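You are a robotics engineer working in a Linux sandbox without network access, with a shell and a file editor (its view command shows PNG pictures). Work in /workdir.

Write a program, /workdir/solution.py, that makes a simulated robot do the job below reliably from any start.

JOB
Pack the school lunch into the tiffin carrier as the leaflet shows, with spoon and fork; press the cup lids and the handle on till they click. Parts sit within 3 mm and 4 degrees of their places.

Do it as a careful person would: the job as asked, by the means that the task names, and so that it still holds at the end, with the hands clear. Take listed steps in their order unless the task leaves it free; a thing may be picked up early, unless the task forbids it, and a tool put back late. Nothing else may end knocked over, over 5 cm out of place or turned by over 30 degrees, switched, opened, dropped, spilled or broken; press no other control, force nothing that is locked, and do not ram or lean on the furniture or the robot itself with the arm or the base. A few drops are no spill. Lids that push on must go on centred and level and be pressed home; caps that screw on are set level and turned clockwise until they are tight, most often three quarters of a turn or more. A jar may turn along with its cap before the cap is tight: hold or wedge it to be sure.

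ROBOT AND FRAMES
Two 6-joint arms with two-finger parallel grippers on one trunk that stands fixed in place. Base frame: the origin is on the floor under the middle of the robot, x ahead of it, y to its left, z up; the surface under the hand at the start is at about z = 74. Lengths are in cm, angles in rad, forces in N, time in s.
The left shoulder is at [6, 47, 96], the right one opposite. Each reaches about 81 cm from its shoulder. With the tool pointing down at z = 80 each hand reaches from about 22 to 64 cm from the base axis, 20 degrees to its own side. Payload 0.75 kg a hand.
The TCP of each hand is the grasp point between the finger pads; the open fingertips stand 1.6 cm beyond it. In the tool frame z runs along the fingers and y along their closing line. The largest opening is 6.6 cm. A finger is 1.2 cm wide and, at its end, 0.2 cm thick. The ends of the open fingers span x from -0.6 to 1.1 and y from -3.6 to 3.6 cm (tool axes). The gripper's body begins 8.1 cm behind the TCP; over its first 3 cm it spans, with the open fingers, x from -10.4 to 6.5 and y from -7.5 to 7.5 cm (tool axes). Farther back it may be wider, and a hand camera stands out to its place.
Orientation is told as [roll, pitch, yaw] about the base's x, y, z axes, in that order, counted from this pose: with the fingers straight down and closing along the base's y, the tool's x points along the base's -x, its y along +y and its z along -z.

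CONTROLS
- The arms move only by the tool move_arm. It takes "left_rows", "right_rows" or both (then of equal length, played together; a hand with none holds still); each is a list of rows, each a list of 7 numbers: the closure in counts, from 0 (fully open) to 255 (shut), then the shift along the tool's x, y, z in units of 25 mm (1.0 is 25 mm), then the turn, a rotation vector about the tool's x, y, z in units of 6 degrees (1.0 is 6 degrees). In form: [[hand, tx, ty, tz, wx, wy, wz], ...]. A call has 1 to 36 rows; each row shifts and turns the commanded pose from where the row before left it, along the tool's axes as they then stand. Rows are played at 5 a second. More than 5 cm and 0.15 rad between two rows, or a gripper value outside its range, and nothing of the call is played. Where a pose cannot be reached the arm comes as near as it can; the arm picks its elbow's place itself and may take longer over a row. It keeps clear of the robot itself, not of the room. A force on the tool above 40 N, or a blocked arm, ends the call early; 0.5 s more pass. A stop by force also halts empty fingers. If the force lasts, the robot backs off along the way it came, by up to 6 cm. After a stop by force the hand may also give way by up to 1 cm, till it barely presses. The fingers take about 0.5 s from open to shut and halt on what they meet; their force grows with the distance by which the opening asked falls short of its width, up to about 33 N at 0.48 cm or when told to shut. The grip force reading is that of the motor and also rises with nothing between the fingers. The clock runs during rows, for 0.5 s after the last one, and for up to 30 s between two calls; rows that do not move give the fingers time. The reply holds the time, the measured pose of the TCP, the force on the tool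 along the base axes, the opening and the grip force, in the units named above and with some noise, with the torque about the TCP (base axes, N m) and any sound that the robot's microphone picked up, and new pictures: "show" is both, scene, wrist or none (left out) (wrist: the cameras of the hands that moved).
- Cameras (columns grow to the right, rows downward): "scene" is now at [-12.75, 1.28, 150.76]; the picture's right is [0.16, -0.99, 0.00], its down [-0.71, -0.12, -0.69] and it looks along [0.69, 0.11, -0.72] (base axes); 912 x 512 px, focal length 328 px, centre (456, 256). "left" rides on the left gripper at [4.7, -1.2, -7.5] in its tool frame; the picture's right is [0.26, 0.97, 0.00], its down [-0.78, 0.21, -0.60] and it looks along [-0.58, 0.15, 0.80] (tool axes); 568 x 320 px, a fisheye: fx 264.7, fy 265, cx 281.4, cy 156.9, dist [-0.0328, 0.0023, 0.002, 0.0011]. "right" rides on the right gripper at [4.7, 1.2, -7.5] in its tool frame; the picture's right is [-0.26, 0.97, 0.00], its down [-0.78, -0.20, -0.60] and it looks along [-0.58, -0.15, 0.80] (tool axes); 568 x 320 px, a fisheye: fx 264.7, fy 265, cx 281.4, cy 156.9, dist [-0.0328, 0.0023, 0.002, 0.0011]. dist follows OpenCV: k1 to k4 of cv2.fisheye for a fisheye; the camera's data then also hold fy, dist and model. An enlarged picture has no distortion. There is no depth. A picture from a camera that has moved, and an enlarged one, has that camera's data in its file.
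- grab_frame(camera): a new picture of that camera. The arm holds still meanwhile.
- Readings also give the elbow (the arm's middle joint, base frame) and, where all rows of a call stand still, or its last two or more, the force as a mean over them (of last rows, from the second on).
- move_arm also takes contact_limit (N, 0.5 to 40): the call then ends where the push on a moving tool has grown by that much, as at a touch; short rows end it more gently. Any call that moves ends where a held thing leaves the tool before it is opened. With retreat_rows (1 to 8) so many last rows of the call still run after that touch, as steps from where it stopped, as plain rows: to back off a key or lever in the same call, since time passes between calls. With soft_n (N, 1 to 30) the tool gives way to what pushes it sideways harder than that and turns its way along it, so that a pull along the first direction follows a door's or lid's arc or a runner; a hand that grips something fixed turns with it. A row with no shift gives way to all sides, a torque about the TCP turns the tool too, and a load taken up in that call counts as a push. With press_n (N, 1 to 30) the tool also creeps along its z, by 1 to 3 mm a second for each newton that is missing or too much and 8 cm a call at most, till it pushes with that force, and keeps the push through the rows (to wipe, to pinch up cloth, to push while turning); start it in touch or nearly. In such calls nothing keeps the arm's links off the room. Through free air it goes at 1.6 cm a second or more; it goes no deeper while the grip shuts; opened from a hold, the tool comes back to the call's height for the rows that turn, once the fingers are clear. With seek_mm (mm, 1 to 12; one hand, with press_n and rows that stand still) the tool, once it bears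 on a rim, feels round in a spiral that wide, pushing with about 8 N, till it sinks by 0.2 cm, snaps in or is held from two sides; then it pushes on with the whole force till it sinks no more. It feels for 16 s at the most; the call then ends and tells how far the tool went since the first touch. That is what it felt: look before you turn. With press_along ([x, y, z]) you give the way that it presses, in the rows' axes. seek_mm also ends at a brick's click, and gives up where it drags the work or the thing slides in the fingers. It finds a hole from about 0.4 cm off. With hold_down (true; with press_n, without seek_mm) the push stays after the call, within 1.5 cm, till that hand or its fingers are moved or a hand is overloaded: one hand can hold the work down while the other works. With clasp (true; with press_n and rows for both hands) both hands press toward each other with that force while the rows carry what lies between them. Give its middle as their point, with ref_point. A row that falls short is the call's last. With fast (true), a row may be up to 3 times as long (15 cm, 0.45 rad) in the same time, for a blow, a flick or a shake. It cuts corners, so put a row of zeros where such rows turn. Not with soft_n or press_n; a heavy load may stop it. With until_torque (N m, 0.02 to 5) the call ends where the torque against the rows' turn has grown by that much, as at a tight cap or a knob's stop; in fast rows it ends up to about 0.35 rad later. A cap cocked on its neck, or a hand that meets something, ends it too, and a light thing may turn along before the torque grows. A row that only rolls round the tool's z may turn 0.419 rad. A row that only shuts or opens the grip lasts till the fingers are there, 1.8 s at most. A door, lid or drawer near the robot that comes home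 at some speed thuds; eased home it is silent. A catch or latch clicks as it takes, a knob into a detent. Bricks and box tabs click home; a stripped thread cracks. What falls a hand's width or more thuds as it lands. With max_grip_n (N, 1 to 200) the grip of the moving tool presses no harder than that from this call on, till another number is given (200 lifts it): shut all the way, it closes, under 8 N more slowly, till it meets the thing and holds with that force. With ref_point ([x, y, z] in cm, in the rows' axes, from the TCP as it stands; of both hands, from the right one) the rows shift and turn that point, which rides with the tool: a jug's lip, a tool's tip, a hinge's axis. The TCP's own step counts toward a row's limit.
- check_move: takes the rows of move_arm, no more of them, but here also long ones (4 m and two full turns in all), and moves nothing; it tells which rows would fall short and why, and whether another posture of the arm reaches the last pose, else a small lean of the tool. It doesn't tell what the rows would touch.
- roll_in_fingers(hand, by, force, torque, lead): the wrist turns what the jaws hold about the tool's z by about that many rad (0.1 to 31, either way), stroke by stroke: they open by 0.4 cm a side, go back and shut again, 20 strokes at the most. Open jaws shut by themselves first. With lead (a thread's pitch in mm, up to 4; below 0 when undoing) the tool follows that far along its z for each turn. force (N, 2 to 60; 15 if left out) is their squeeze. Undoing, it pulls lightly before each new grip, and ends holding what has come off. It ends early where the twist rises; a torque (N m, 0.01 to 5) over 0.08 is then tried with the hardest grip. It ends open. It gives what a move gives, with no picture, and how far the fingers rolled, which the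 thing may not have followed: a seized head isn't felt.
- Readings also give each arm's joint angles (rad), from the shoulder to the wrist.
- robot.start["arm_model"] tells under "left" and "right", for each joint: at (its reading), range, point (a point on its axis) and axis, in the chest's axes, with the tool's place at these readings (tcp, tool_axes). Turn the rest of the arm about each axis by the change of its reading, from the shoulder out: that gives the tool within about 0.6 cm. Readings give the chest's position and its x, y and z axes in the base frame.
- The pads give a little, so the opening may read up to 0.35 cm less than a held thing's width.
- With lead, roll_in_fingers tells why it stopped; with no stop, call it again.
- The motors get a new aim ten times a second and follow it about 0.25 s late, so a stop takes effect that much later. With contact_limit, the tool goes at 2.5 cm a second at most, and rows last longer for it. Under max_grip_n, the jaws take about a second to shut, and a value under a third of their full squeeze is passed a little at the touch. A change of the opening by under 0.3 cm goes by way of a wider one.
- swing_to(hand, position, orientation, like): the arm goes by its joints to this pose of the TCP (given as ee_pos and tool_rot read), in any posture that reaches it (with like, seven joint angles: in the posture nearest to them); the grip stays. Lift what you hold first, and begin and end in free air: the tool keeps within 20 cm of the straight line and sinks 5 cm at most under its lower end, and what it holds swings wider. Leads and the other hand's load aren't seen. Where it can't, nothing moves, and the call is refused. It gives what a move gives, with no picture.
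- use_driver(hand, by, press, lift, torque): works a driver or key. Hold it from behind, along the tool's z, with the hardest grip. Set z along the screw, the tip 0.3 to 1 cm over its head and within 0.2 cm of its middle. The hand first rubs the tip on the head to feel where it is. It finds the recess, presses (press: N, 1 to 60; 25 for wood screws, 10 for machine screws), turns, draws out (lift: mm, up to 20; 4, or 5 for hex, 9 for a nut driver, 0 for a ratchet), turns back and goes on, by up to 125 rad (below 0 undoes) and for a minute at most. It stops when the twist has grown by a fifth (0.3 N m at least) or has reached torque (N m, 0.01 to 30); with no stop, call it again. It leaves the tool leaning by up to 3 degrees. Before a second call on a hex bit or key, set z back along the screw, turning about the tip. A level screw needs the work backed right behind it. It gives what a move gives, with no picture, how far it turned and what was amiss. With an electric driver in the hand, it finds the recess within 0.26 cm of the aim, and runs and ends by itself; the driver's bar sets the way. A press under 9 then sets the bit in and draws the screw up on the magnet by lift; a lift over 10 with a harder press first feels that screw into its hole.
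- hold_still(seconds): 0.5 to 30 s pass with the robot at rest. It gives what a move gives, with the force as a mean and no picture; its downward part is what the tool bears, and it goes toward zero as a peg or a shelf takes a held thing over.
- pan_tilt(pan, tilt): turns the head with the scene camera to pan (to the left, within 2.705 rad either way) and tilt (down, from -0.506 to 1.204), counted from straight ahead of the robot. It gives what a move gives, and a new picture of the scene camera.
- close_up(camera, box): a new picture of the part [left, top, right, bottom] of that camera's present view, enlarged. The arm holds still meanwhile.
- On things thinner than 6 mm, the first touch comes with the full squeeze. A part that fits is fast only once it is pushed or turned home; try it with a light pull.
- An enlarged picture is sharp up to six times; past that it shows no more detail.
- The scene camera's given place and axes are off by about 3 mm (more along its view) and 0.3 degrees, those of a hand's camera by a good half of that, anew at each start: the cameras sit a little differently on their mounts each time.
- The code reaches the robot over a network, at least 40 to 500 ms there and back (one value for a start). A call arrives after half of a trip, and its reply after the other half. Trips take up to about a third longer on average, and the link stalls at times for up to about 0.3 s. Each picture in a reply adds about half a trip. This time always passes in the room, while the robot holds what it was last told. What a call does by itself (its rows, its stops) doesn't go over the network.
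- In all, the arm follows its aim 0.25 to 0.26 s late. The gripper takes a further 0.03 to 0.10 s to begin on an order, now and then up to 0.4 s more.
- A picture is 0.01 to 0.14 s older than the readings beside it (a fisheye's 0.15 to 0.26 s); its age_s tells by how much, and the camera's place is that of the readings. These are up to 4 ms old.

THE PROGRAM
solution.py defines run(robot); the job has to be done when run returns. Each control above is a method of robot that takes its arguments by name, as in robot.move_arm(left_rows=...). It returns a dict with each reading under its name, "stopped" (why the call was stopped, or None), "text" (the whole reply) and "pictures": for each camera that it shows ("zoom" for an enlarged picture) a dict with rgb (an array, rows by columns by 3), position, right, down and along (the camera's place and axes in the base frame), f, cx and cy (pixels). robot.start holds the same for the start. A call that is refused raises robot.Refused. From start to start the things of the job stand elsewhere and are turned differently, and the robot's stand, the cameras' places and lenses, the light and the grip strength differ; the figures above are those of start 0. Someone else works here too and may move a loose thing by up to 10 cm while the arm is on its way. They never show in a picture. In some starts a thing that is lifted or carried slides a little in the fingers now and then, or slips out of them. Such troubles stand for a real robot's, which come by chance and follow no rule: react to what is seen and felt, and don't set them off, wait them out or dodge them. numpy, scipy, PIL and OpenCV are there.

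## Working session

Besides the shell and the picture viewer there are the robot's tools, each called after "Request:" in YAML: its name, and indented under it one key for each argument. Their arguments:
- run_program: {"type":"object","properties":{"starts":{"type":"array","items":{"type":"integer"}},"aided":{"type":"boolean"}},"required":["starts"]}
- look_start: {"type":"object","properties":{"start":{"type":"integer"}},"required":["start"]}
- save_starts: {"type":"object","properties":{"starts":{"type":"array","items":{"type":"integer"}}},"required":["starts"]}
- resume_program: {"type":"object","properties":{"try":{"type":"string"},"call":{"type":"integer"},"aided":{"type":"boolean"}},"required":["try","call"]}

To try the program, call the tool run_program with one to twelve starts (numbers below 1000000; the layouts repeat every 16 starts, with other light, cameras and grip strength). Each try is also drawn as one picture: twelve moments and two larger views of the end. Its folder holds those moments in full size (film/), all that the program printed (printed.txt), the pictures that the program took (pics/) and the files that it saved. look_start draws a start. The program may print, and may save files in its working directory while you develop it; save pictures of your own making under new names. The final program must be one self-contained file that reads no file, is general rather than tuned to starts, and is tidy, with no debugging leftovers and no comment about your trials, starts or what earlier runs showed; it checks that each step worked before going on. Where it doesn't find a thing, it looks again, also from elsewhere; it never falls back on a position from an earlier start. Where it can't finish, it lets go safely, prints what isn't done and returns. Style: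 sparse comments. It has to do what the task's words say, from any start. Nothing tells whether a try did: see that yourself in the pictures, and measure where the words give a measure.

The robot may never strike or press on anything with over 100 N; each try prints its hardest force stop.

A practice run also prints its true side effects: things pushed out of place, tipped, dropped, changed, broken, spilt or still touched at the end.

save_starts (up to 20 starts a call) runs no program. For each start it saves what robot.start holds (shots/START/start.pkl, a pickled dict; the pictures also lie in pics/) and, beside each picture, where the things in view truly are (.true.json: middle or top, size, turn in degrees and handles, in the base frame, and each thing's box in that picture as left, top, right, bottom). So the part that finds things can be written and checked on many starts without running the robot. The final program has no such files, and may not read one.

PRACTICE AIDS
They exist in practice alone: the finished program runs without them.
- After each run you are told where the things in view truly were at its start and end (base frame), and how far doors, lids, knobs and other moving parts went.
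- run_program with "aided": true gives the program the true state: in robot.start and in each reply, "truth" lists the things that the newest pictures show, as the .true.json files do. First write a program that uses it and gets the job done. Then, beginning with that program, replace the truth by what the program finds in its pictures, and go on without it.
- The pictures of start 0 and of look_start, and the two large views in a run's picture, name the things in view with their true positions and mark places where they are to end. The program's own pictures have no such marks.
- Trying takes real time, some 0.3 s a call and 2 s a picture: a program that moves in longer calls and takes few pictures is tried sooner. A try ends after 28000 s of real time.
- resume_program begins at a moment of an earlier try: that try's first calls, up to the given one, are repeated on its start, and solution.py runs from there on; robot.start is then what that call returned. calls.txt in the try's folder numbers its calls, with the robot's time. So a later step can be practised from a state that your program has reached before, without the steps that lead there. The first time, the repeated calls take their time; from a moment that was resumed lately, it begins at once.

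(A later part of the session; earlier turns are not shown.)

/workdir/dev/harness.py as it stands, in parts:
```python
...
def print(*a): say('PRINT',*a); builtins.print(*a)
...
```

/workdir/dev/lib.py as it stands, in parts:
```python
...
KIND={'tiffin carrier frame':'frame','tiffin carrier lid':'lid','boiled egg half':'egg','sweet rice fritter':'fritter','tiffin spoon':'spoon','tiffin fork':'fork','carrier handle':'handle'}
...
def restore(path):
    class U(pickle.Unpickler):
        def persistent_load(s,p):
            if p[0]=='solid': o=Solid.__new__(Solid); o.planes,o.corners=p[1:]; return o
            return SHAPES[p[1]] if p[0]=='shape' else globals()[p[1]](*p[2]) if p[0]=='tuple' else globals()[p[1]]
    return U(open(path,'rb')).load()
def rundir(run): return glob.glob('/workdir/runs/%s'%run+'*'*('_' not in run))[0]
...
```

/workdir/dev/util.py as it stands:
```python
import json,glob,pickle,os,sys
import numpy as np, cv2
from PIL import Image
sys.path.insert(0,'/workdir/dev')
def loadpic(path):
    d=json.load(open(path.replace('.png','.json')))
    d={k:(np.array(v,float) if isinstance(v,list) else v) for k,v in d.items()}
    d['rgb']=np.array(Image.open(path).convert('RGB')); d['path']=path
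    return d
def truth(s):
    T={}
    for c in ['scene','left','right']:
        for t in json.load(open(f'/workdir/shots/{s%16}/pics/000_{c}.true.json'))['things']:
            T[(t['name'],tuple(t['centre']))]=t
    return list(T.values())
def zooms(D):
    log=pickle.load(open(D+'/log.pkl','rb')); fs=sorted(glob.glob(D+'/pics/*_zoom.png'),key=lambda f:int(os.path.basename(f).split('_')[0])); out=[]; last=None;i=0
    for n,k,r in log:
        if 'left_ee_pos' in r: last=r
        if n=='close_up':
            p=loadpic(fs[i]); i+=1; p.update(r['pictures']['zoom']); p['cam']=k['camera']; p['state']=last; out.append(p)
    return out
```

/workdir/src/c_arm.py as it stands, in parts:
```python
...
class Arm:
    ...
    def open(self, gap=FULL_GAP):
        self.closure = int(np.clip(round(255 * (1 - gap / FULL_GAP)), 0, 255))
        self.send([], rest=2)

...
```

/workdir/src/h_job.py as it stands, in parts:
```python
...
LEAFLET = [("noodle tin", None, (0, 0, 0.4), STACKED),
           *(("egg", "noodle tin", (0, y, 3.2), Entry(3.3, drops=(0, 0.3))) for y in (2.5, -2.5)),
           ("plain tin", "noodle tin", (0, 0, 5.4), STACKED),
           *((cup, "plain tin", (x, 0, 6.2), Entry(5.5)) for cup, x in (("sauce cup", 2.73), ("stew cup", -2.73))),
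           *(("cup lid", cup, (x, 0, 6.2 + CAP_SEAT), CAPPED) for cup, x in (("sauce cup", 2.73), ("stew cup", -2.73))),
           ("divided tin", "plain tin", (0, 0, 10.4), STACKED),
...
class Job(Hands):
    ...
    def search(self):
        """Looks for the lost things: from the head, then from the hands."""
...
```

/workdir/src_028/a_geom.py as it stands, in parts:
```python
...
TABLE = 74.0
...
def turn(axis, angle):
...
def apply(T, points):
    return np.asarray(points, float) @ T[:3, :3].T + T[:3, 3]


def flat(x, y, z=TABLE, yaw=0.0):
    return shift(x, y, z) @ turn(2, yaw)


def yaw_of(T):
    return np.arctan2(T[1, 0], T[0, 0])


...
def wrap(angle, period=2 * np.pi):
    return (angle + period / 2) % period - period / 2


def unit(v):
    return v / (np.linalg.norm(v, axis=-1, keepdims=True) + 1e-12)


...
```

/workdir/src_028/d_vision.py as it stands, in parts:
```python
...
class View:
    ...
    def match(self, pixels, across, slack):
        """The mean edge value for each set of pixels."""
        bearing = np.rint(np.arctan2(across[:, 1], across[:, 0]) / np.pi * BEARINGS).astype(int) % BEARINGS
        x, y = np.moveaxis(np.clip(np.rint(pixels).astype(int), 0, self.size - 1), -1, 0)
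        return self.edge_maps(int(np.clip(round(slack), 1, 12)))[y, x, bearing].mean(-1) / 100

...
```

```bash
cd /workdir/dev; export OMP_NUM_THREADS=1 OPENBLAS_NUM_THREADS=1; cat > t107.py <<'EOF'
# true offsets (u,v) from the frame, averaged over all sightings after placing
from lib import *
def verdict(run):
    seen={}; fs=sorted(glob.glob(rundir(run)+'/f*.pkl'))
    for f in fs:
        d=restore(f); T=d['truth']; F=[t for t in T or [] if 'frame' in t['name']]
        if not F: continue
        mine=[t for t in d['things'] if t.kind=='frame'][0]; F=F[0]; y0=yaw_of(mine.pose); y=y0+wrap(np.radians(F['yaw'])-y0,np.pi); Q=inv(flat(*F['centre'][:2],TABLE,y))
        for t in T:
            k=KIND.get(t['name'],t['name']); p=apply(Q,t['centre'])
            c=[(np.hypot(*(p[:2]-o[:2])),i) for i,(kk,_,o,_) in enumerate(LEAFLET) if kk==k and abs(t['foot_top_z'][0]-TABLE-o[2])<.15]
            if c and min(c)[0]<1.2:
                dd,i=min(c); seen[i]=p[:2]-LEAFLET[i][2][:2]
    return seen
A={}
for r in sys.argv[1:]:
    s=verdict(r); A[r]=s
    print(r,' '.join('%s %+.2f %+.2f'%(LEAFLET[i][0][:3],*s[i]) for i in (0,3,8,13) if i in s),'fri',' '.join('%.2f'%np.hypot(*s[i]) for i in range(9,13) if i in s),flush=True)
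pickle.dump(A,open('/tmp/A.pkl','wb'))
for i in range(17):
    v=np.array([s[i] for s in A.values() if i in s])
    if len(v): print(LEAFLET[i][0],len(v),'mean',v.mean(0),'sd',v.std(0),'max %.2f'%np.hypot(*v.T).max(), (np.hypot(*v.T)>.3).sum())
EOF
python3 t107.py $(ls ../runs | grep -E '^02[5-9]_')
```

```text
025_start10 noo +0.10 -0.10 pla +0.20 -0.10 fri 
025_start13 noo +0.10 -0.00 pla +0.10 -0.10 fri 
025_start14 noo -0.10 +0.10 pla -0.20 +0.20 div -0.10 +0.20 lid -0.20 +0.30 fri 0.38 0.25 0.20 0.18
025_start15 noo +0.00 -0.10 pla -0.10 -0.10 div -0.20 -0.10 lid -0.20 +0.00 fri 0.18 0.14 0.18 0.14
025_start2 noo +0.10 +0.10 pla +0.01 +0.20 div +0.11 +0.20 lid +0.11 +0.30 fri 0.36 0.30 0.31 0.37
025_start5 noo +0.00 +0.00 pla -0.10 -0.01 div +0.00 +0.00 lid +0.00 +0.00 fri 0.14 0.18 0.04 0.13
026_start17  fri 
026_start18  fri 
026_start21  fri 
026_start22  fri 
026_start24  fri 
026_start29  fri 
027_start33 noo +0.10 +0.10 pla +0.10 +0.10 div +0.20 +0.10 lid +0.20 +0.20 fri 0.17 0.08 0.14 0.20
027_start34 noo +0.10 -0.01 pla +0.11 +0.09 div +0.01 +0.20 lid +0.01 +0.20 fri 0.30 0.19 0.22 0.23
027_start35 noo +0.00 +0.10 pla +0.00 +0.00 div +0.00 +0.10 lid -0.10 +0.20 fri 0.25 0.03 0.11 0.11
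027_start38 noo +0.10 -0.00 pla +0.10 +0.10 div +0.20 +0.09 lid +0.20 +0.09 fri 0.11 0.20 0.11 0.21
027_start40 noo -0.10 +0.01 pla -0.11 -0.09 div -0.21 -0.08 lid -0.20 +0.02 fri 0.17 0.21 0.20 0.16
027_start45 noo +0.10 -0.10 pla +0.20 -0.10 div +0.20 -0.10 lid +0.20 -0.00 fri 0.13 0.12 0.10 0.16
028_start49 noo +0.00 +0.00 pla +0.00 +0.10 div +0.00 +0.10 lid +0.00 +0.00 fri 0.08 0.03 0.11 0.11
028_start50 noo +0.00 +0.10 pla +0.00 +0.20 div +0.00 +0.20 lid -0.10 +0.20 fri 0.25 0.23 0.20 0.18
028_start53 noo -0.10 -0.01 pla -0.10 -0.01 div -0.10 -0.01 lid +0.01 -0.10 fri 0.04 0.13 0.13 0.08
028_start54 noo +0.10 +0.10 pla +0.10 +0.10 div +0.10 +0.10 lid +0.00 +0.10 fri 0.15 0.05 0.11 0.11
028_start56 noo -0.01 -0.10 pla -0.01 -0.10 div -0.10 +0.01 lid -0.11 -0.09 fri 0.16 0.09 0.12 0.04
028_start61 noo +0.10 +0.00 pla +0.10 +0.10 div +0.10 +0.10 lid -0.00 +0.10 fri 0.10 0.09 0.13 0.12
029_start64 noo +0.00 +0.00 pla +0.00 +0.00 div +0.00 +0.00 lid +0.00 +0.10 fri 0.14 0.03 0.08 0.08
029_start67 noo +0.10 +0.00 pla +0.10 +0.10 div +0.20 +0.10 lid +0.10 +0.00 fri 0.03 0.14 0.12 0.11
029_start68 noo -0.10 -0.00 pla +0.00 +0.00 div -0.10 -0.00 lid +0.00 +0.00 fri 0.20 0.05 0.12 0.05
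029_start71 noo +0.00 -0.00 pla +0.00 -0.00 div +0.10 +0.10 lid +0.00 +0.20 fri 0.19 0.06 0.05 0.05
029_start73 noo +0.00 +0.00 pla -0.10 -0.10 div -0.11 -0.20 fri 0.19 0.18 0.18 0.05
029_start74 noo -0.10 -0.00 pla -0.10 -0.00 div -0.10 -0.00 lid +0.00 +0.00 fri 0.23 0.09 0.12 0.05
029_start75 noo +0.10 +0.10 pla -0.00 +0.10 div -0.01 +0.20 lid +0.09 +0.30 fri 0.40 0.11 0.15 0.19
noodle tin 25 mean [0.02 0.01] sd [0.08 0.07] max 0.14 0
egg 25 mean [0.01 0.03] sd [0.11 0.1 ] max 0.31 1
egg 25 mean [0.04 0.03] sd [0.1  0.06] max 0.26 0
plain tin 25 mean [0.01 0.03] sd [0.1 0.1] max 0.28 0
sauce cup 25 mean [0.05 0.05] sd [0.15 0.11] max 0.40 3
stew cup 25 mean [0.01 0.06] sd [0.13 0.14] max 0.33 2
divided tin 23 mean [0.01 0.06] sd [0.12 0.11] max 0.22 0
fritter 23 mean [-0.    0.09] sd [0.13 0.14] max 0.40 3
fritter 23 mean [-0.01  0.04] sd [0.08 0.12] max 0.30 1
fritter 23 mean [-0.03  0.07] sd [0.09 0.1 ] max 0.31 1
fritter 23 mean [0.04 0.07] sd [0.09 0.1 ] max 0.37 1
lid 22 mean [0.  0.1] sd [0.12 0.12] max 0.36 3
handle 20 mean [-0.05 -0.  ] sd [0.22 0.02] max 1.02 1
spoon 17 mean [-0.06  0.03] sd [0.16 0.11] max 0.33 1
fork 11 mean [ 0.02 -0.03] sd [0.11 0.14] max 0.29 0
```

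```bash
cd /workdir/dev; cat harness.py; awk '$1>=325 && $1<=345' ../runs/029_start75/log.txt | cut -c1-220; awk '$1>=545 && $1<=560' ../runs/029_start75/log.txt | cut -c1-220
```

```text
# ================================================================ development harness
import json, os, pickle, time, traceback, sys, builtins
from PIL import Image
np.set_printoptions(linewidth=200, suppress=True, precision=2)
CFG = json.load(open('/workdir/dev/cfg.json'))
class D: n=0; t=0; pic=0; job=None; log=[]; truth={}; f=None; base=0; ck=0
def say(*a):
    D.f.write('%4d %6.1f ' % (D.n, D.t) + ' '.join(str(x) for x in a) + '\n'); D.f.flush()
def print(*a): say('PRINT',*a); builtins.print(*a)
class Rec:
    def __init__(s, robot): s.r=robot; s.start=robot.start; s.Refused=robot.Refused
    def __getattr__(s, name):
        def f(**k):
            r=getattr(s.r,name)(**k); D.n+=1; D.t=r.get('t',D.t)
            D.log.append((D.n,name,k,{a:b for a,b in r.items() if a not in('pictures','truth')}))
            if r.get('truth'): D.truth=r['truth']
            odd=[l for l in r['text'].splitlines() if not l.startswith(('t:','left_','right_','chest','head pan','left joints','right joints')) and 'times; it has' not in l and l.strip() and l!='taken']
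            if r.get('stopped') or odd: say('REPLY',name,r.get('stopped'),' / '.join(odd)[:400])
            return r
        return f
def fmt(T): x=untwist(T); return '[%.2f %.2f %.2f | %.1f %.1f %.1f]'%(*x[:3],*np.degrees(x[3:]))
def overlay(view,things,others,margin=45):
    im=np.clip(cv2.cvtColor(view.hsv,cv2.COLOR_HSV2RGB)*255,0,255).astype(np.uint8); allp=[]
    for t in things:
        m=view.outline(t,others)
        if len(m)==0: continue
        P,u,n=view.normals(t.pose,m); o,s=view.peaks(u,n,m[:,9:],3); ok=((s>.2)&(abs(o)<np.maximum(1.1,.06*view.f/view.depth(P))[:,None])).any(1); allp.append(u)
        for p,g in zip(u,ok): im[int(p[1]+.5),int(p[0]+.5):int(p[0]+.5)+2]=(0,255,0) if g else (255,0,255)
    if allp and view.size[0]>900:
        u=np.vstack(allp); a=max(int(u[:,0].min())-margin,0); im=im[:,a:int(u[:,0].max())+margin]
    return np.pad(im,((0,max(0,512-im.shape[0])),(0,0),(0,0)))[:512]
def wrap_method(cls,name,before=None,after=None):
    old=getattr(cls,name)
    def new(self,*a,**k):
        c=before(self,*a,**k) if before else None
        r=old(self,*a,**k)
        if after: after(self,r,c,*a,**k)
        return r
    setattr(cls,name,new)
class P(pickle.Pickler):
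    def persistent_id(s,o):
        if isinstance(o,Shape): return ('shape',[k for k,v in SHAPES.items() if v is o][0])
        if isinstance(o,Solid): return ('solid',o.planes,o.corners)
        if isinstance(o,(Grip,Entry)): return ('tuple',type(o).__name__,tuple(o))
        if isinstance(o,type) and o.__name__ in globals() and globals()[o.__name__] is o and o.__module__==Job.__module__: return ('cls',o.__name__)
def _prefit(w,arm,views,groups,*a,**k):
    if CFG.get('dump',1):
        P(open('f%04d.pkl'%D.n,'wb'),protocol=1).dump(dict(side=arm.side,views=[dict(call=v.call,state=v.state,blockers=v.blockers,owner=v.owner) for v in views],groups=groups,things=w.things,a=a,truth=D.truth,tool=arm.pose()))
def _fit(w,r,c,arm,views,groups,*a,**k):
    D.pic+=1; name='f%04d'%D.n
    Image.fromarray(np.hstack([overlay(v,[t for g in groups for t in g.things],w.things) for v in views])).save(name+'.jpg',quality=88)
    G=groups if len(groups)<7 else [g for g in groups if g.count>=25 and (g.support<.45 or np.abs(g.errors[:2]).max()>.25)]
    say('  fit',name,'cam',fmt(twist(views[0].owner.errors)),*['%s %.2f/%d %s'%(g.things[0].kind,g.support,g.count,fmt(twist(g.errors))) for g in G])
wrap_method(World,'fit',_prefit,_fit)
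wrap_method(View,'__init__',lambda v,*a,**k:setattr(v,'call',D.n))
def _settle(arm,r,n0,T,point=(0,0,0),**k):
    m=arm.miss(T,point); say('  settle',r,D.n-n0,'[%.2f %.2f %.2f | %.1f %.1f %.1f]'%(*m[:3],*np.degrees(m[3:])))
wrap_method(Arm,'settle',lambda *a,**k:D.n,_settle)
def _move(arm,r,c,T,*a,**k):
    m=arm.miss(T); say('  move z%.1f'%(T[2,3]-TABLE),'[%.2f %.2f %.2f | %.1f %.1f %.1f]'%(*m[:3],*np.degrees(m[3:])),'F',arm.reading('force'))
wrap_method(Arm,'move',None,_move)
wrap_method(Arm,'send',None,lambda arm,r,c,*a,**k:arm.push and say('  push',arm.push,arm.pose()[:3,3],'F',arm.reading('force'),'gap',arm.gap))
wrap_method(Arm,'shut',None,lambda arm,r,c,*a:say('  shut',arm.gap,arm.reading('finger_force')))
wrap_method(Hands,'take',lambda j,arm,t,h,*a:say('TAKE',arm.side,t.kind,t.pose[:3,3],'lean %.0f w %.1f/%.1f'%(np.degrees(np.pi-lean_of(h.tool)),h.width,h.wide)),lambda j,r,c,arm,t,h,*a:say('  grip off',fmt(arm.grip@h.tool),'gap',arm.gap))
wrap_method(Hands,'put',lambda j,arm,p,w:say('PUT',arm.load.kind,p.pose[:3,3],'way %.2f'%w[0],w[1],w[2]))
wrap_method(Hands,'lower',None,lambda j,r,c,arm,p,w,ab,aside:say('  lower',r,aside))
def _drop(j,arm,p,w):
    k=arm.load.kind
    if k in CFG.get('drop',{}).get(D.lay,()) and k not in D.dropped and p.frame:
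        D.dropped.append(k); goal=arm.joints(arm.carrying(p.way(*w)[0]),.12); route=Space(j.world,arm).route(goal,arm.gap,.6)[0]
        rng=np.random.default_rng(int(abs(p.pose[0,3])*1e4)); arm.way_out=[]; arm.follow(route[:max(1,int(len(route)*rng.uniform(.2,.6)))],3); arm.open(arm.gap+1.5); arm.send([],rest=5)
        say('DROP',k,arm.pose()[:3,3]); raise Slipped('dropped on purpose')
D.dropped=[]
wrap_method(Hands,'put',_drop)
def _inspect(j,r,c,arm,p):
    say('PLACED',p.kind,p.filled,'try',p.tries)
def _err(pl,r,c,t):
    if sys._getframe(2).f_code.co_name in('holds','lower') and sys._getframe(3).f_code.co_name!='inspect': say('  error',t.kind,(inv(pl.pose)@t.pose)[:3,3],'aside %.2f h %.2f lean %.1f yaw %.1f'%(*r[:2],*np.degrees(r[2:])))
wrap_method(Place,'error',None,_err)
wrap_method(Job,'inspect',None,_inspect)
wrap_method(World,'find_again',lambda w,t,v:t.pose,lambda w,r,c,t,v:say('FIND',t.kind,r,c[:3,3],'->',t.pose[:3,3]))
TN={'tiffin carrier frame':'frame','tiffin carrier lid':'lid','boiled egg half':'egg','sweet rice fritter':'fritter','tiffin spoon':'spoon','tiffin fork':'fork','carrier handle':'handle'}
def tell_truth(job):
    if not D.truth: return
    T=D.truth; F=[t for t in T if 'frame' in t['name']]
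    if not F: return
    f=job.world.frame(); F=F[0]; y0=yaw_of(f.pose); y=y0+wrap(np.radians(F['yaw'])-y0,np.pi); Q=inv(flat(*F['centre'][:2],TABLE,y)); o=['frame %s yaw %.1f tilt %.1f mine %s %.1f'%(F['centre'],F['yaw'],F['tilt'],f.pose[:2,3],np.degrees(y0))]
    T=sorted([t for t in T if t is not F and np.hypot(*apply(Q,t['centre'])[:2])<9],key=lambda t:-t['centre'][2])
    for t in T[:6]:
        o.append('%s %s z%s yaw %.0f tilt %.0f'%(TN.get(t['name'],t['name']),apply(Q,t['centre'])[:2],np.array(t['foot_top_z'])-TABLE,np.degrees(wrap(np.radians(t['yaw'])-y)),t['tilt']))
    say('TRUTH',' | '.join(o))
def checkpoint(job):
    tell_truth(job)
    rob,w=job.link.robot,job.world; job.link.robot=None; now=job.link.now; job.link.now={k:v for k,v in now.items() if k!='pictures'}
    keep=w.whole.hsv,w.whole.lab,w.whole.filled; w.whole.hsv=w.whole.lab=w.whole.filled=None
    P(open('ck_%d.pkl'%D.n,'wb'),protocol=1).dump((job,D.n)); job.link.robot=rob; job.link.now=now; w.whole.hsv,w.whole.lab,w.whole.filled=keep
    pickle.dump(D.log,open('log.pkl','wb'))
    say('CHECKPOINT',D.n,'done',sum(p.filled for p in job.places),'cpu %.0f'%time.process_time(),time.strftime('%H:%M'),'MB',__import__('resource').getrusage(0).ru_maxrss//1024)
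def restore(path):
    class U(pickle.Unpickler):
        def persistent_load(s,p):
            if p[0]=='solid': o=Solid.__new__(Solid); o.planes,o.corners=p[1:]; return o
            return SHAPES[p[1]] if p[0]=='shape' else globals()[p[1]](*p[2]) if p[0]=='tuple' else globals()[p[1]]
    return U(open(path,'rb')).load()
def _begin(j,r,c):
    for a in j.arms: say('calib',a.side,np.degrees(a.errors[:6]),a.errors[6:9],a.errors[12:15])
    say('wall %.1f'%j.world.wall,' '.join('%s(%.1f,%.1f,%.0f)'%(t.kind,*t.pose[:2,3],np.degrees(yaw_of(t.pose))) for t in j.world.things))
wrap_method(Job,'begin',None,_begin)
wrap_method(World,'survey',None,lambda w,r,c,v:(any(map(w.lacking,COUNTS)) or D.n<8) and say('survey lacking',[k for k in COUNTS if w.lacking(k)],'cpu %.0f'%time.process_time(),' '.join('%s %.2f'%(t.kind[:4],t.score) for t in w.things)))
def run(robot):
    D.f=open('log.txt','w'); rec=Rec(robot); job=None; D.lay=str([t['centre'][0] for t in robot.start.get('truth',[]) if t['name']=='noodle tin'][:1])[1:-1]; say('lay',D.lay)
    try:
        try:
            if CFG.get('resume') and robot.start['t']>0:
                job,D.n=restore(CFG['resume']); job.link.robot=rec; job.link.now=robot.start
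                if CFG.get('script'): exec(open(CFG['script']).read(),{**globals(),'job':job})
            else:
                job=Job(rec); job.begin()
                job.places=[p for p in job.places if p.kind not in CFG.get('skip',())]
                checkpoint(job)
            while job.next_place() and job.places.index(job.next_place())<CFG.get('stop',99) and time.process_time()<CFG.get('cpu',1500):
                job.pack(job.next_place()); checkpoint(job)
        except (Trouble,GiveUp) as why: print('Stopping:',why)
        if CFG.get('stop',99)>90: job.finish()
        print('left:',[p.kind for p in job.places if not p.filled])
        if D.truth and CFG.get('skip'): say('ALL',' | '.join('%s %s t%.0f'%(TN.get(t['name'],t['name']),t['centre'],t['tilt']) for t in D.truth if TN.get(t['name']) in('spoon','fork','handle')))
        if D.truth: job.world.scene(apply(job.world.frame().pose,UP*10),3); tell_truth(job)
    except BaseException:
        say(traceback.format_exc()[-1500:]); builtins.print(traceback.format_exc()[-300:])
    pickle.dump(D.log,open('log.pkl','wb'))
 325  670.0   shut 0.23 28.8
 326  672.2   move z11.8 [-0.03 -0.12 0.57 | -0.4 -0.3 -0.0] F [0.0, 0.5, -6.5]
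 328  672.2   fit f0328 cam [0.01 -0.12 0.04 | 0.1 0.0 -0.1] divided tin 0.75/228 [0.13 -0.09 -0.04 | -0.5 -0.3 0.5]
 328  672.2   grip off [0.00 -0.04 -0.05 | -0.2 -0.5 0.5] gap 0.23
 328  672.2 PUT divided tin [58.62 22.6  84.4 ] way 1.57 (0, 5, 0.4) 0
 331  678.2   fit f0331 cam [0.03 -0.02 0.12 | 0.1 0.0 -0.0] divided tin 0.60/289 [-0.02 -0.03 0.16 | -0.4 0.1 -0.2] frame 0.76/277 [-0.00 -0.01 0.00 | 0.0 0.0 -0.1] plain tin 0.60/160 [-0.00 -0.09 0.00 | 0.0 -0.0 -0.0]
 332  680.6   move z17.3 [0.21 -0.05 0.24 | -0.2 -0.3 -0.0] F [-11.9, 2.7, -2.6]
 335  683.6   settle True 3 [0.02 0.02 0.10 | 0.0 0.4 -0.0]
 336  686.0   move z16.9 [-0.08 0.07 -0.17 | -0.1 0.3 0.0] F [11.5, -2.9, -3.0]
 336  686.0   settle True 0 [-0.11 0.06 -0.20 | -0.1 0.3 0.0]
 337  687.2   move z16.6 [0.01 0.07 0.10 | 0.1 -0.0 -0.2] F [1.5, -1.4, 2.1]
 337  687.2   settle True 0 [0.02 0.06 0.10 | 0.1 -0.0 -0.2]
 339  687.2   fit f0339 cam [-0.02 0.05 0.00 | 0.0 -0.0 -0.1] divided tin 0.64/288 [-0.02 -0.06 -0.06 | 0.2 0.2 -0.1] frame 0.85/236 [0.02 -0.04 -0.00 | 0.0 0.0 0.1] plain tin 0.76/127 [0.01 -0.03 -0.00 | 0.0 -0.0 0.0]
 339  687.2   settle True 0 [0.05 0.02 0.05 | -0.1 -0.2 -0.1]
 340  690.1   move z15.4 [-0.12 0.05 -0.41 | 0.1 0.1 0.1] F [-0.4, -0.1, 5.1]
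 340  690.1   lower True (0, 0)
 342  693.3   move z18.2 [-0.07 0.02 -0.06 | 0.1 0.6 -0.2] F [4.2, -2.1, -3.8]
 344  693.3   fit f0344 cam [0.10 -0.10 0.06 | -0.1 0.1 -0.1] frame 0.77/335 [-0.01 0.05 -0.00 | -0.0 0.0 -0.3] plain tin 0.80/137 [0.01 0.24 0.00 | -0.0 0.0 -0.0] divided tin 0.64/373 [0.25 -0.02 -0.00 | 0.1 -0.4 1.7]
 344  693.3   error divided tin [ 0.03  0.15 -0.  ] aside 0.13 h -0.00 lean 0.4 yaw 2.0
 344  693.3 PLACED divided tin True try 1
 344  693.3 TRUTH frame [57.6, 23.2, 83.8] yaw -92.0 tilt 0.0 mine [58.63 22.59] -92.2 | divided tin [0.09 0.2 ] z[10.4 16. ] yaw -177 tilt 0 | plain tin [0.1 0.1] z[ 5.4 11. ] yaw 110 tilt 0 | stew cup [-2.8  0. ] z[6.2
 344  693.3 CHECKPOINT 344 done 9 cpu 302 04:53 MB 499
 344  693.3 TAKE left fritter [42.74 43.74 74.37] lean 18 w 3.4/5.2
 545 1172.1   fit f0545 cam [-0.08 -0.09 0.05 | -0.0 -0.1 -0.0] lid 0.77/193 [0.02 -0.08 0.10 | 0.1 -0.3 -0.1] frame 0.85/227 [-0.02 0.07 0.00 | -0.0 0.0 0.0] divided tin 0.84/79 [0.08 -0.01 0.00 | -0.0 0.0 -0.1]
 547 1175.0   settle True 2 [-0.04 -0.04 0.15 | -0.1 1.0 0.2]
 548 1177.4   move z20.0 [-0.01 -0.02 0.00 | -0.1 0.3 -0.0] F [-8.5, 2.9, -1.6]
 548 1177.4   settle True 0 [-0.02 -0.03 0.00 | -0.1 0.3 -0.0]
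 548 1177.4   settle True 0 [-0.02 -0.03 -0.25 | -0.1 0.3 -0.0]
 550 1177.4   fit f0550 cam [0.01 0.04 0.05 | -0.1 -0.1 0.0] lid 0.69/182 [-0.02 0.03 0.02 | 0.3 -0.2 -0.0] frame 0.82/359 [-0.02 0.04 0.00 | 0.0 0.0 0.0] divided tin 0.65/110 [-0.03 0.02 -0.00 | 0.0 -0.0 0.5]
 554 1182.3   settle True 4 [-0.01 0.06 -0.04 | 0.5 0.0 0.0]
 555 1184.1   move z18.5 [-0.08 0.02 -0.46 | 0.3 0.4 -0.1] F [-8.0, 5.6, 3.9]
 555 1184.1   lower True (0, 0)
 557 1187.3   move z21.6 [-0.05 0.10 0.01 | 0.0 0.3 0.0] F [5.3, -1.6, -3.4]
 559 1187.3   fit f0559 cam [0.07 -0.04 0.16 | -0.1 0.0 -0.1] frame 0.74/429 [0.01 -0.00 0.00 | -0.0 0.0 -0.1] divided tin 0.85/103 [0.10 0.06 0.00 | 0.0 0.0 -0.2] lid 0.74/226 [0.13 -0.17 0.06 | -1.2 -0.5 0.0]
 559 1187.3   error lid [0.02 0.19 0.06] aside 0.16 h 0.06 lean 1.3 yaw 0.0
 559 1187.3 PLACED lid True try 2
 559 1187.3 TRUTH frame [57.6, 23.2, 83.8] yaw -92.0 tilt 0.0 mine [58.62 22.59] -92.1 | lid [0.09 0.3 ] z[15.4 18.2] yaw -126 tilt 0 | divided tin [-0.01  0.2 ] z[10.4 16. ] yaw -178 tilt 0 | fritter [2.21 2.48] z[11.2 
 559 1187.3 CHECKPOINT 559 done 14 cpu 624 05:15 MB 499
 559 1187.3 TAKE left handle [45.07 19.06 74.  ] lean 30 w 1.6/3.4
```

```bash
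cd /workdir/dev; export OMP_NUM_THREADS=1 OPENBLAS_NUM_THREADS=1; cat > t108.py <<'EOF'
# stacked parts: miss before and after the last descent, and the error measured after release
from lib import *
import re
R={}
for run in sys.argv[1:]:
    L=open(rundir(run)+'/log.txt').read().splitlines(); cur=None
    for i,l in enumerate(L):
        s=l[12:]
        if s.startswith('PUT'):
            m=re.match(r'PUT (.*?) \[(.*?)\]',s); k=m.group(1); pos=np.array(m.group(2).split(),float)
            cur=dict(k=k,pos=pos) if k in('noodle tin','plain tin','divided tin','lid') and pos[2]>74.2 else None
        if not cur: continue
        if s.startswith('  settle'): cur['pre']=np.array(re.search(r'\[(.*?)\|',s).group(1).split(),float)
        if s.startswith('  move') and 'done' not in cur: cur['post']=np.array(re.search(r'\[(.*?)\|',s).group(1).split(),float)
        if s.startswith('  lower True'): cur['done']=s
        if s.startswith('  error') and 'done' in cur: cur['err']=np.array(re.search(r'\[(.*?)\]',s).group(1).split(),float)
        if s.startswith('TRUTH') and 'err' in cur:
            y=np.radians(float(re.search(r'mine \[.*?\] (\S+)',s).group(1)))
            rad=unit(cur['pos'][:2]-[6,47]); B=np.array([rad,[-rad[1],rad[0]]]); Rm=turn(2,y)[:2,:2]
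            R.setdefault(cur['k'],[]).append(np.r_[B@-cur['pre'][:2],B@-cur['post'][:2],-cur['post'][2]-.25,B@Rm@cur['err'][:2]]); cur=None
for k,v in R.items():
    v=np.array(v); print(k,len(v),'\n mean',v.mean(0),'\n sd  ',v.std(0),'\n corr post-err',np.corrcoef(v[:,2],v[:,5])[0,1].round(2),np.corrcoef(v[:,3],v[:,6])[0,1].round(2))
EOF
python3 t108.py $(ls ../runs | grep -E '^02[7-9]_')
```

```text
noodle tin 19 
 mean [ 0.   -0.01  0.08  0.    0.05  0.   -0.02] 
 sd   [0.03 0.03 0.08 0.04 0.06 0.07 0.05] 
 corr post-err -0.07 -0.13
plain tin 19 
 mean [ 0.02 -0.01  0.06 -0.03  0.01  0.07  0.01] 
 sd   [0.06 0.03 0.06 0.04 0.06 0.06 0.05] 
 corr post-err 0.66 0.17
divided tin 20 
 mean [ 0.01 -0.01  0.1  -0.01  0.08  0.08  0.01] 
 sd   [0.05 0.03 0.09 0.06 0.08 0.1  0.08] 
 corr post-err 0.43 0.59
lid 18 
 mean [ 0.   -0.01  0.06 -0.02  0.17  0.07  0.03] 
 sd   [0.04 0.03 0.06 0.06 0.08 0.07 0.05] 
 corr post-err 0.48 0.1
```

```bash
cd /workdir/dev; export OMP_NUM_THREADS=1 OPENBLAS_NUM_THREADS=1; python3 - <<'EOF'
import pickle,numpy as np
A=pickle.load(open('/tmp/A.pkl','rb'))
names='noo egg egg pla sau ste cap cap div fri fri fri fri lid han spo for'.split()
base={1:0,2:0,3:0,4:3,5:3,8:3,9:8,10:8,11:8,12:8,13:8}
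for r,s in A.items():
    if r<'027': continue
    print(r,' '.join('%s(%+.2f %+.2f|%.2f|rel %.2f)'%(names[i],*v,np.hypot(*v),np.hypot(*(v-s.get(base.get(i,-1),0)))) for i,v in s.items() if i<14 and max(np.hypot(*v),np.hypot(*(v-s.get(base.get(i,-1),0))))>.24))
for i in (1,2,4,5,9,10,11,12):
    v=np.array([s[i] for r,s in A.items() if r>='027' and i in s]); w=np.array([s[i]-s[base[i]] for r,s in A.items() if r>='027' and i in s])
    print(names[i],v.mean(0).round(2),v.std(0).round(2),'rel',w.mean(0).round(2),w.std(0).round(2))
EOF
grep -h -B12 "lower False" ../runs/02[7-9]_*/log.txt | grep -E "PUT|lower False" | cut -c13-40 | awk '{print $1,$2,$3}' | sort | uniq -c; grep -c "lower False" ../runs/02[7-9]_*/log.txt | tr '\n' ' '
```

```text
027_start33 lid(+0.20 +0.20|0.28|rel 0.10)
027_start34 fri(-0.10 +0.28|0.30|rel 0.14)
027_start35 fri(+0.12 +0.22|0.25|rel 0.17)
027_start38 
027_start40 
027_start45 sau(+0.37 -0.15|0.40|rel 0.18) ste(+0.33 -0.06|0.33|rel 0.14)
028_start49 
028_start50 fri(+0.22 +0.12|0.25|rel 0.23)
028_start53 
028_start54 
028_start56 ste(-0.00 -0.26|0.26|rel 0.16)
028_start61 egg(+0.26 +0.00|0.26|rel 0.16)
029_start64 ste(+0.23 +0.10|0.25|rel 0.25)
029_start67 
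029_start68 sau(+0.16 +0.20|0.26|rel 0.26)
029_start71 
029_start73 fri(+0.00 +0.05|0.05|rel 0.27)
029_start74 fri(+0.18 -0.14|0.23|rel 0.32)
029_start75 fri(+0.03 +0.40|0.40|rel 0.20) fri(-0.10 -0.06|0.11|rel 0.27) lid(+0.09 +0.30|0.32|rel 0.14)
egg [0.02 0.03] [0.09 0.07] rel [-0.    0.01] [0.08 0.07]
egg [0.03 0.03] [0.09 0.06] rel [0.01 0.01] [0.06 0.05]
sau [0.04 0.05] [0.12 0.1 ] rel [0.02 0.02] [0.09 0.09]
ste [0.02 0.07] [0.12 0.12] rel [-0.    0.04] [0.1  0.08]
fri [0.02 0.09] [0.1  0.14] rel [-0.    0.04] [0.12 0.1 ]
fri [-0.01  0.03] [0.08 0.1 ] rel [-0.03 -0.02] [0.09 0.1 ]
fri [-0.02  0.06] [0.09 0.09] rel [-0.05  0.  ] [0.06 0.07]
fri [0.05 0.05] [0.09 0.08] rel [ 0.03 -0.01] [0.07 0.08]
      1 PUT handle [50.37
      1 PUT lid [53.23
      1 lower False (-0.15,
      7 lower False (0,
      2 lower False (0.15,
      1 lower False (0.17,
../runs/027_start33/log.txt:0 ../runs/027_start34/log.txt:0 ../runs/027_start35/log.txt:3 ../runs/027_start38/log.txt:0 ../runs/027_start40/log.txt:7 ../runs/027_start45/log.txt:0 ../runs/028_start49/log.txt:0 ../runs/028_start50/log.txt:0 ../runs/028_start53/log.txt:0 ../runs/028_start54/log.txt:0 ../runs/028_start56/log.txt:0 ../runs/028_start61/log.txt:0 ../runs/029_start64/log.txt:0 ../runs/029_start67/log.txt:0 ../runs/029_start68/log.txt:0 ../runs/029_start71/log.txt:1 ../runs/029_start73/log.txt:0 ../runs/029_start74/log.txt:0 ../runs/029_start75/log.txt:0 
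```

```bash
cd /workdir/runs; for r in 02[6-9]_*; do grep -H -B7 "PLACED .* False" $r/log.txt | grep -E "error|PLACED .* False" | grep -B1 "False" | cut -c1-140; done | grep -v "^--" | sed 's/.log.txt//' | head -70; grep -h "PRINT" 02[6-9]_*/log.txt | cut -c19-90 | sort | uniq -c | sort -rn | head -40
```

```text
027_start33- 383  723.5   error fritter [ 0.74 -0.    0.02] aside 0.74 h 0.02 lean 0.0 yaw 0.0
027_start33: 383  723.5 PLACED fritter False try 2
028_start49- 708 1383.4   error fork [-0.27  0.14  0.01] aside 0.24 h 0.01 lean 1.0 yaw 9.9
028_start49: 708 1383.4 PLACED fork False try 3
028_start49- 760 1459.5   error fork [ 0.25 -0.36  0.  ] aside 0.47 h 0.00 lean 1.3 yaw 11.7
028_start49: 760 1459.5 PLACED fork False try 5
028_start61- 624 1202.1   error spoon [0.15 0.06 0.01] aside 0.18 h -0.00 lean 2.7 yaw 8.4
028_start61: 624 1202.1 PLACED spoon False try 1
028_start61- 655 1247.8   error spoon [-0.1  -0.19  0.34] aside 0.19 h 0.33 lean 2.1 yaw 13.5
028_start61: 655 1247.8 PLACED spoon False try 2
029_start67: 681 1565.9 PLACED fork False try 2
029_start68- 384  779.4   error divided tin [0.06 0.37 0.15] aside 0.23 h 0.15 lean 3.0 yaw -1.8
029_start68: 384  779.4 PLACED divided tin False try 1
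029_start73- 379  820.6   error fritter [-0.04  0.48  0.07] aside 0.49 h 0.07 lean 0.0 yaw 0.0
029_start73: 379  820.6 PLACED fritter False try 1
     19 Trying again: something has been moved.
     18 Trying again: dropped on purpose.
     10 left: []
      9 Trying again: the fork is not where it was.
      8 left: ['handle', 'spoon', 'fork']
      6 Trying again: the handle is not between the fingers.
      5 Trying again: the handle is not on its seat.
      5 Trying again: the handle has not clicked.
      5 Trying again: the cup lid has slid in the fingers.
      5 Stopping: the handle is out of reach
      4 left: ['fork']
      3 Trying again: the left arm was stopped: stopped in row 8 (left hand): th
      3 Trying again: the egg is not where it was.
      2 left: ['spoon', 'fork']
      2 Trying again: the left arm is held up by something.
      2 Trying again: a straight move is out of reach.
      2 Stopping: the fork is out of reach
      2 Stopping: I can't find: cup lid
      1 left: ['lid', 'handle', 'spoon', 'fork']
      1 Trying again: the stand is not where it was.
      1 Trying again: the spoon is not where it was.
      1 Trying again: the right arm was stopped: stopped in row 8 (right hand): 
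      1 Trying again: the left arm was stopped: stopped in row 30 (left hand): t
      1 Trying again: the left arm was stopped: out of reach.
      1 Trying again: the handle is not where it was.
      1 Trying again: the fork sits badly in the fingers.
      1 Trying again: the fork has slid in the fingers.
      1 Trying again: the fingers met something at the fork.
      1 Trying again: the cup lid is not where it was.
      1 Trying again: the cup lid can't be brought to where it should go.
      1 The right hand is not clear: there is no room to set the fork down.
      1 The left hand is not clear: there is no room to set the spoon down.
      1 Stopping: there is no room to set the spoon down
      1 Stopping: there is no room to set the fork down
      1 Stopping: the spoon is out of reach
      1 Stopping: the lid is out of reach
      1 Stopping: the handle does not get to its place
      1 Stopping: the fork does not get to its place
```

```bash
cd /workdir/dev; export OMP_NUM_THREADS=1 OPENBLAS_NUM_THREADS=1; cat ../src/a_geom.py | sed -n 1,99p; cat ../src/f_world.py
```

```text
"""Packs the tiffin carrier as its leaflet shows. Lengths are in cm, angles in rad; poses are 4 x 4 matrices."""
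import copy
import functools
import itertools
import re
from typing import NamedTuple

import cv2
import numpy as np
from numpy.linalg import inv
from scipy.ndimage import binary_erosion
from scipy.optimize import least_squares
from scipy.spatial import ConvexHull, cKDTree
from scipy.spatial.transform import Rotation

TABLE = 74.0
DOWN = np.diag([-1.0, 1.0, -1.0, 1.0])
UP = np.array([0.0, 0.0, 1.0])


class Trouble(Exception):
    """A step that did not work and may be tried again."""


class Slipped(Trouble):
    """A load that has left the fingers."""


class GiveUp(Exception):
    """A step that cannot be done."""


def shift(x=0.0, y=0.0, z=0.0):
    T = np.eye(4)
    T[:3, 3] = x, y, z
    return T


def turn(axis, angle):
    T = np.eye(4)
    i, j = (axis + 1) % 3, (axis + 2) % 3
    T[i, i] = T[j, j] = np.cos(angle)
    T[j, i] = np.sin(angle)
    T[i, j] = -T[j, i]
    return T


def twist(x):
    """The pose for a shift and a rotation vector."""
    T = shift(*x[:3])
    T[:3, :3] = cv2.Rodrigues(np.array(x[3:6], float))[0]
    return T


def untwist(T):
    return np.r_[T[:3, 3], Rotation.from_matrix(T[:3, :3]).as_rotvec()]


def apply(T, points):
    return np.asarray(points, float) @ T[:3, :3].T + T[:3, 3]


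def flat(x, y, z=TABLE, yaw=0.0):
    return shift(x, y, z) @ turn(2, yaw)


def yaw_of(T):
    return np.arctan2(T[1, 0], T[0, 0])


def lean_of(T):
    return np.arccos(np.clip(T[2, 2], -1, 1))


def level(T):
    return flat(*T[:3, 3], yaw_of(T))


def wrap(angle, period=2 * np.pi):
    return (angle + period / 2) % period - period / 2


def unit(v):
    return v / (np.linalg.norm(v, axis=-1, keepdims=True) + 1e-12)


def apart(A, B):
    return np.linalg.norm(A[:2, 3] - B[:2, 3])


def first(items):
    return items[0]


def between(A, B, step=1.0, angle=0.08):
    """Poses on the straight way from A (left out) to B."""
    x = untwist(inv(A) @ B)
    n = int(max(np.linalg.norm(x[:3]) / step, np.linalg.norm(x[3:]) / angle)) + 1
    return [A @ twist(x * i / n) for i in range(1, n)] + [B]


# ---------------------------------------------------------------- the table

MIDDLE = np.array([47.0, 21.0, TABLE + 3])
SLOTS = shift(0, 3.2, 0.6), shift(0, -3.2, 0.6)
POCKETS = shift(-POCKET, 0, 8.5), shift(POCKET, 0, 8.5)
ON_RIM = 0.2, 0.25
TINS = "noodle tin", "plain tin", "divided tin"


class World:
    """What is known of the table, and the ways to look at it."""

    def __init__(self, link, arms):
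        self.link, self.arms = link, arms
        self.head = Camera([0.35, 0.35, 0.6, 0.006, 0.006, 0.006])
        self.things, self.clutter, self.wall = [], np.zeros((0, 3)), np.inf
        self.snags = []
        self.whole = None

    def all(self, *kinds):
        return [thing for thing in self.things if thing.kind in kinds]

    def frame(self):
        return self.all("frame")[0]

    def loads(self):
        for arm in self.arms:
            if arm.load:
                arm.load.pose = arm.pose() @ arm.grip
        return [arm.load for arm in self.arms if arm.load]

    def riders(self, thing):
        """What stands in the frame, or in the cutlery stand."""
        reach = {"frame": POCKET + 0.5, "stand": 4.2}.get(thing.kind, 0)
        return [other for other in self.things if other is not thing and apart(other.pose, thing.pose) < reach
                and other.pose[2, 3] > TABLE + 0.25 and other not in self.loads()]

    def scene_view(self, picture):
        view = View(picture, self.head, camera_pose(picture))
        view.blockers = [(solid, inv(view.pose) @ pose) for arm in self.arms for solid, pose in arm.body()]
        return view

    def turn_head(self, pan=0.3, tilt=0.8):
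        self.whole = self.scene_view(self.link.call("pan_tilt", pan=pan, tilt=tilt)["pictures"]["scene"])
        self.wall = left_edge(self.whole)

    def map_room(self):
        self.whole.update()
        self.wall = left_edge(self.whole) + 0.2
        self.clutter = clutter(self.whole, self.things, self.wall)

    def scene(self, focus=MIDDLE, zoom=2.2):
        half = self.whole.size / 2 / zoom
        middle = np.clip(self.whole.project(focus), half, self.whole.size - half)
        corners = [int(v) for v in np.r_[middle - half, middle + half]]
        return self.scene_view(self.link.call("close_up", camera="scene", box=corners)["pictures"]["zoom"])

    def hand(self, arm, calibrated=True):
        picture = straightened(self.link.call("grab_frame", camera=arm.side)["pictures"][arm.side])
        q, fingers = arm.read_joints(), [(arm.solid(pieces=3), inv(arm.eye()))]
        if calibrated:
            return View(picture, Camera([0.1] * 3 + [0.003] * 3, arm.gain), arm.camera(q, arm.errors), fingers)
        return View(picture, arm, q, fingers)

    def close_views(self, arm, thing):
        return [self.hand(arm), self.scene(thing.middle(), 5)]

    def fit(self, arm, views, groups, reach=0.3):
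        """Fits things to a hand's picture (the first) and others, and learns from it where that hand is."""
        before = views[0].pose
        adjust(views, groups, self.things, [views[0].owner], reach)
        arm.nudge = views[0].pose @ inv(before) @ arm.nudge
        if arm.load:
            arm.grip = inv(arm.pose()) @ arm.load.pose

    def standing(self, thing, slide=0.3):
        """The thing, with all that it carries, as it may move in a fit."""
        if thing.kind == "frame":
            return Loose([thing], [slide, slide, 0, 0, 0, 0.15 * slide], riders=self.riders(thing))
        if thing.packed:
            return Loose([thing], [slide, slide, 0, 0, 0, 0.2 * slide * bool(thing.shape.turns)])
        for stand, offset in itertools.product(self.all("stand"), SLOTS):
            slot = stand.pose @ offset
            if thing.kind in CUTLERY and apart(slot, thing.pose) < 2 and lean_of(thing.pose) < 0.5:
                return slotted(thing, slot)
        return resting(thing, slide, thing.kind in FOOD and self.bed(thing))

    def bed(self, food):
        """How high above the table food lies, and the doubt about that; None where it isn't known what it lies on."""
        height, tin = food.pose[2, 3] - TABLE, self.open_tin()
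        if height > 1.2:
            floor = tin.pose[2, 3] + tin.shape.floor - TABLE if tin else np.inf
            return (floor, 0.06) if abs(height - floor) < 0.5 else None
        for tray in self.all("tray"):
            inside = min(TRAY - np.abs(apply(inv(tray.pose), food.pose[:3, 3])[:2]))
            return (0.38, 0.08) if inside > 1.8 else (0, 0.05) if inside < -1.8 else ON_RIM

    def survey(self, views):
        """Looks for the things that are not known yet."""
        for kind in COUNTS:
            if self.lacking(kind):
                self.things += (self.with_cutlery(views, find(views, kind, self.things, self.wall, 4, 0.25)) if kind == "stand"
                                else find(views, kind, self.things, self.wall, self.lacking(kind), 0.38))

    def lacking(self, kind):
        return COUNTS[kind] - len(self.all(kind))

    def with_cutlery(self, views, stands):
        """The likeliest stand with the spoon and the fork in their slots; nothing if no stand holds any."""
        others, best = [thing for thing in self.things if thing.kind not in (*CUTLERY, "stand")], (0.12, [])
        for stand, slots in itertools.product(stands, (SLOTS, SLOTS[::-1])):
            pair = [Thing(kind, stand.pose @ offset) for kind, offset in zip(CUTLERY, slots)]
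            groups = [slotted(piece, piece.pose) for piece in pair]
            adjust(views, groups, [stand, *others], reach=0.5)
            heads = [edge_share(views, piece, [*others, *pair], lambda marks: marks[:, 2] > 9) for piece in pair]
            best = max(best, (stand.score * np.mean(heads + [group.support for group in groups]), [stand, *pair]), key=first)
        return best[1]

    def sort_cutlery(self, views):
        """Tells which slot of the stand holds the spoon and which the fork."""
        found = self.with_cutlery(views, self.all("stand"))
        if found:
            self.things = [thing for thing in self.things if thing.kind not in CUTLERY] + found[1:]

    def refresh(self, arm, views):
        """Fits all things that stand about anew, and looks for those that are gone; tells whether any has moved."""
        carried = self.loads() + self.riders(self.frame())
        groups = [self.standing(thing) for thing in self.things if thing not in carried]
        self.fit(arm, views, groups)
        gone = []
        for group in groups:
            thing = group.things[0]
            if group.shows() and still_there(views, group, self.things):
                thing.lost = False
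            else:
                group.undo()
                if group.shows() and thing.kind not in CUTLERY and not thing.lost:
                    thing.lost = True
                    gone.append((thing, thing.pose))
        return any([self.find_again(thing, views) and apart(thing.pose, was) > 0.5 for thing, was in gone])

    def open_tin(self):
        tins = [tin for tin in self.all(*TINS, "lid") if tin.packed]
        top = max(tins, key=lambda tin: tin.pose[2, 3], default=None)
        return top if top and top.kind != "lid" else None

    def tray_rise(self, point):
        return shift(z=0.38 * any((np.abs(apply(inv(tray.pose), point)[:2]) < TRAY).all() for tray in self.all("tray")))

    def find_slotted(self, views, lost, known):
        """The matches for a spoon or fork in the stand or in a pocket of the frame."""
        slots = [stand.pose @ offset for stand in self.all("stand") for offset in SLOTS]
        slots += [self.frame().pose @ offset for offset in POCKETS]
        pieces = [Thing(lost.kind, slot) for slot in slots if apart(slot, lost.pose) < 3]
        for piece in pieces:
            group = slotted(piece, piece.pose)
            adjust(views, [group], known, reach=0.5)
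            piece.score = likeness(views, group, known)
        return [piece for piece in pieces if piece.score > 0.45]

    def find_again(self, thing, views):
        """Looks for a lost thing on the table and in the open tin."""
        riders, home, tin = self.riders(thing), thing.pose, self.open_tin()
        known = [other for other in self.things if not other.lost and other is not thing and other not in riders]
        if thing.kind == "frame" and riders:
            matches = find_stack(views, thing, riders)
        elif thing.kind in CUTLERY:
            matches = self.find_slotted(views, thing, known)
        else:
            matches = [match for match in find(views, thing.kind, known, self.wall, 3, 0.45)
                       if apart(match.pose, home) < 20 or match.score > 0.7]
            if tin and thing.shape.radius < 3 and apart(home, tin.pose) < 16:
                spots = [spot for spot in itertools.product(np.arange(-3.75, 4, 1.5), repeat=2) if np.hypot(*spot) < 4.5]
                seeds = [tin.pose @ shift(*spot, tin.shape.floor + rise) for spot in spots for rise in (0, 1.5, 3.0)]
                seeds = [seed for seed in seeds if patch_share(views, thing.kind, seed, known) > 0.2]
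                for match in find(views, thing.kind, known, self.wall, 4, 0.45, seeds):
                    match.score -= 0.15 * abs(match.pose[2, 3] - tin.pose[2, 3] - tin.shape.floor)
                    matches += [match] * bool(match.score > 0.35 and apart(match.pose, tin.pose) < 6.2 - thing.shape.radius)
        if thing.kind in LIES and not any(match.score > 0.7 or thing.kind in CUTLERY for match in matches):
            matches += find_lying(views, thing, known, self.tray_rise)
        if not matches:
            return False
        found = max(matches, key=lambda match: match.score).pose
        back = yaw_of(home) - yaw_of(found)
        found = found @ turn(2, back - thing.shape.askew(back))
        thing.pose, thing.lost = found, False
        if thing.kind in FOOD:
            adjust(views, [self.standing(thing)], known, reach=0.15)
        for rider in riders:
            rider.pose = found @ inv(home) @ rider.pose
        return True
```

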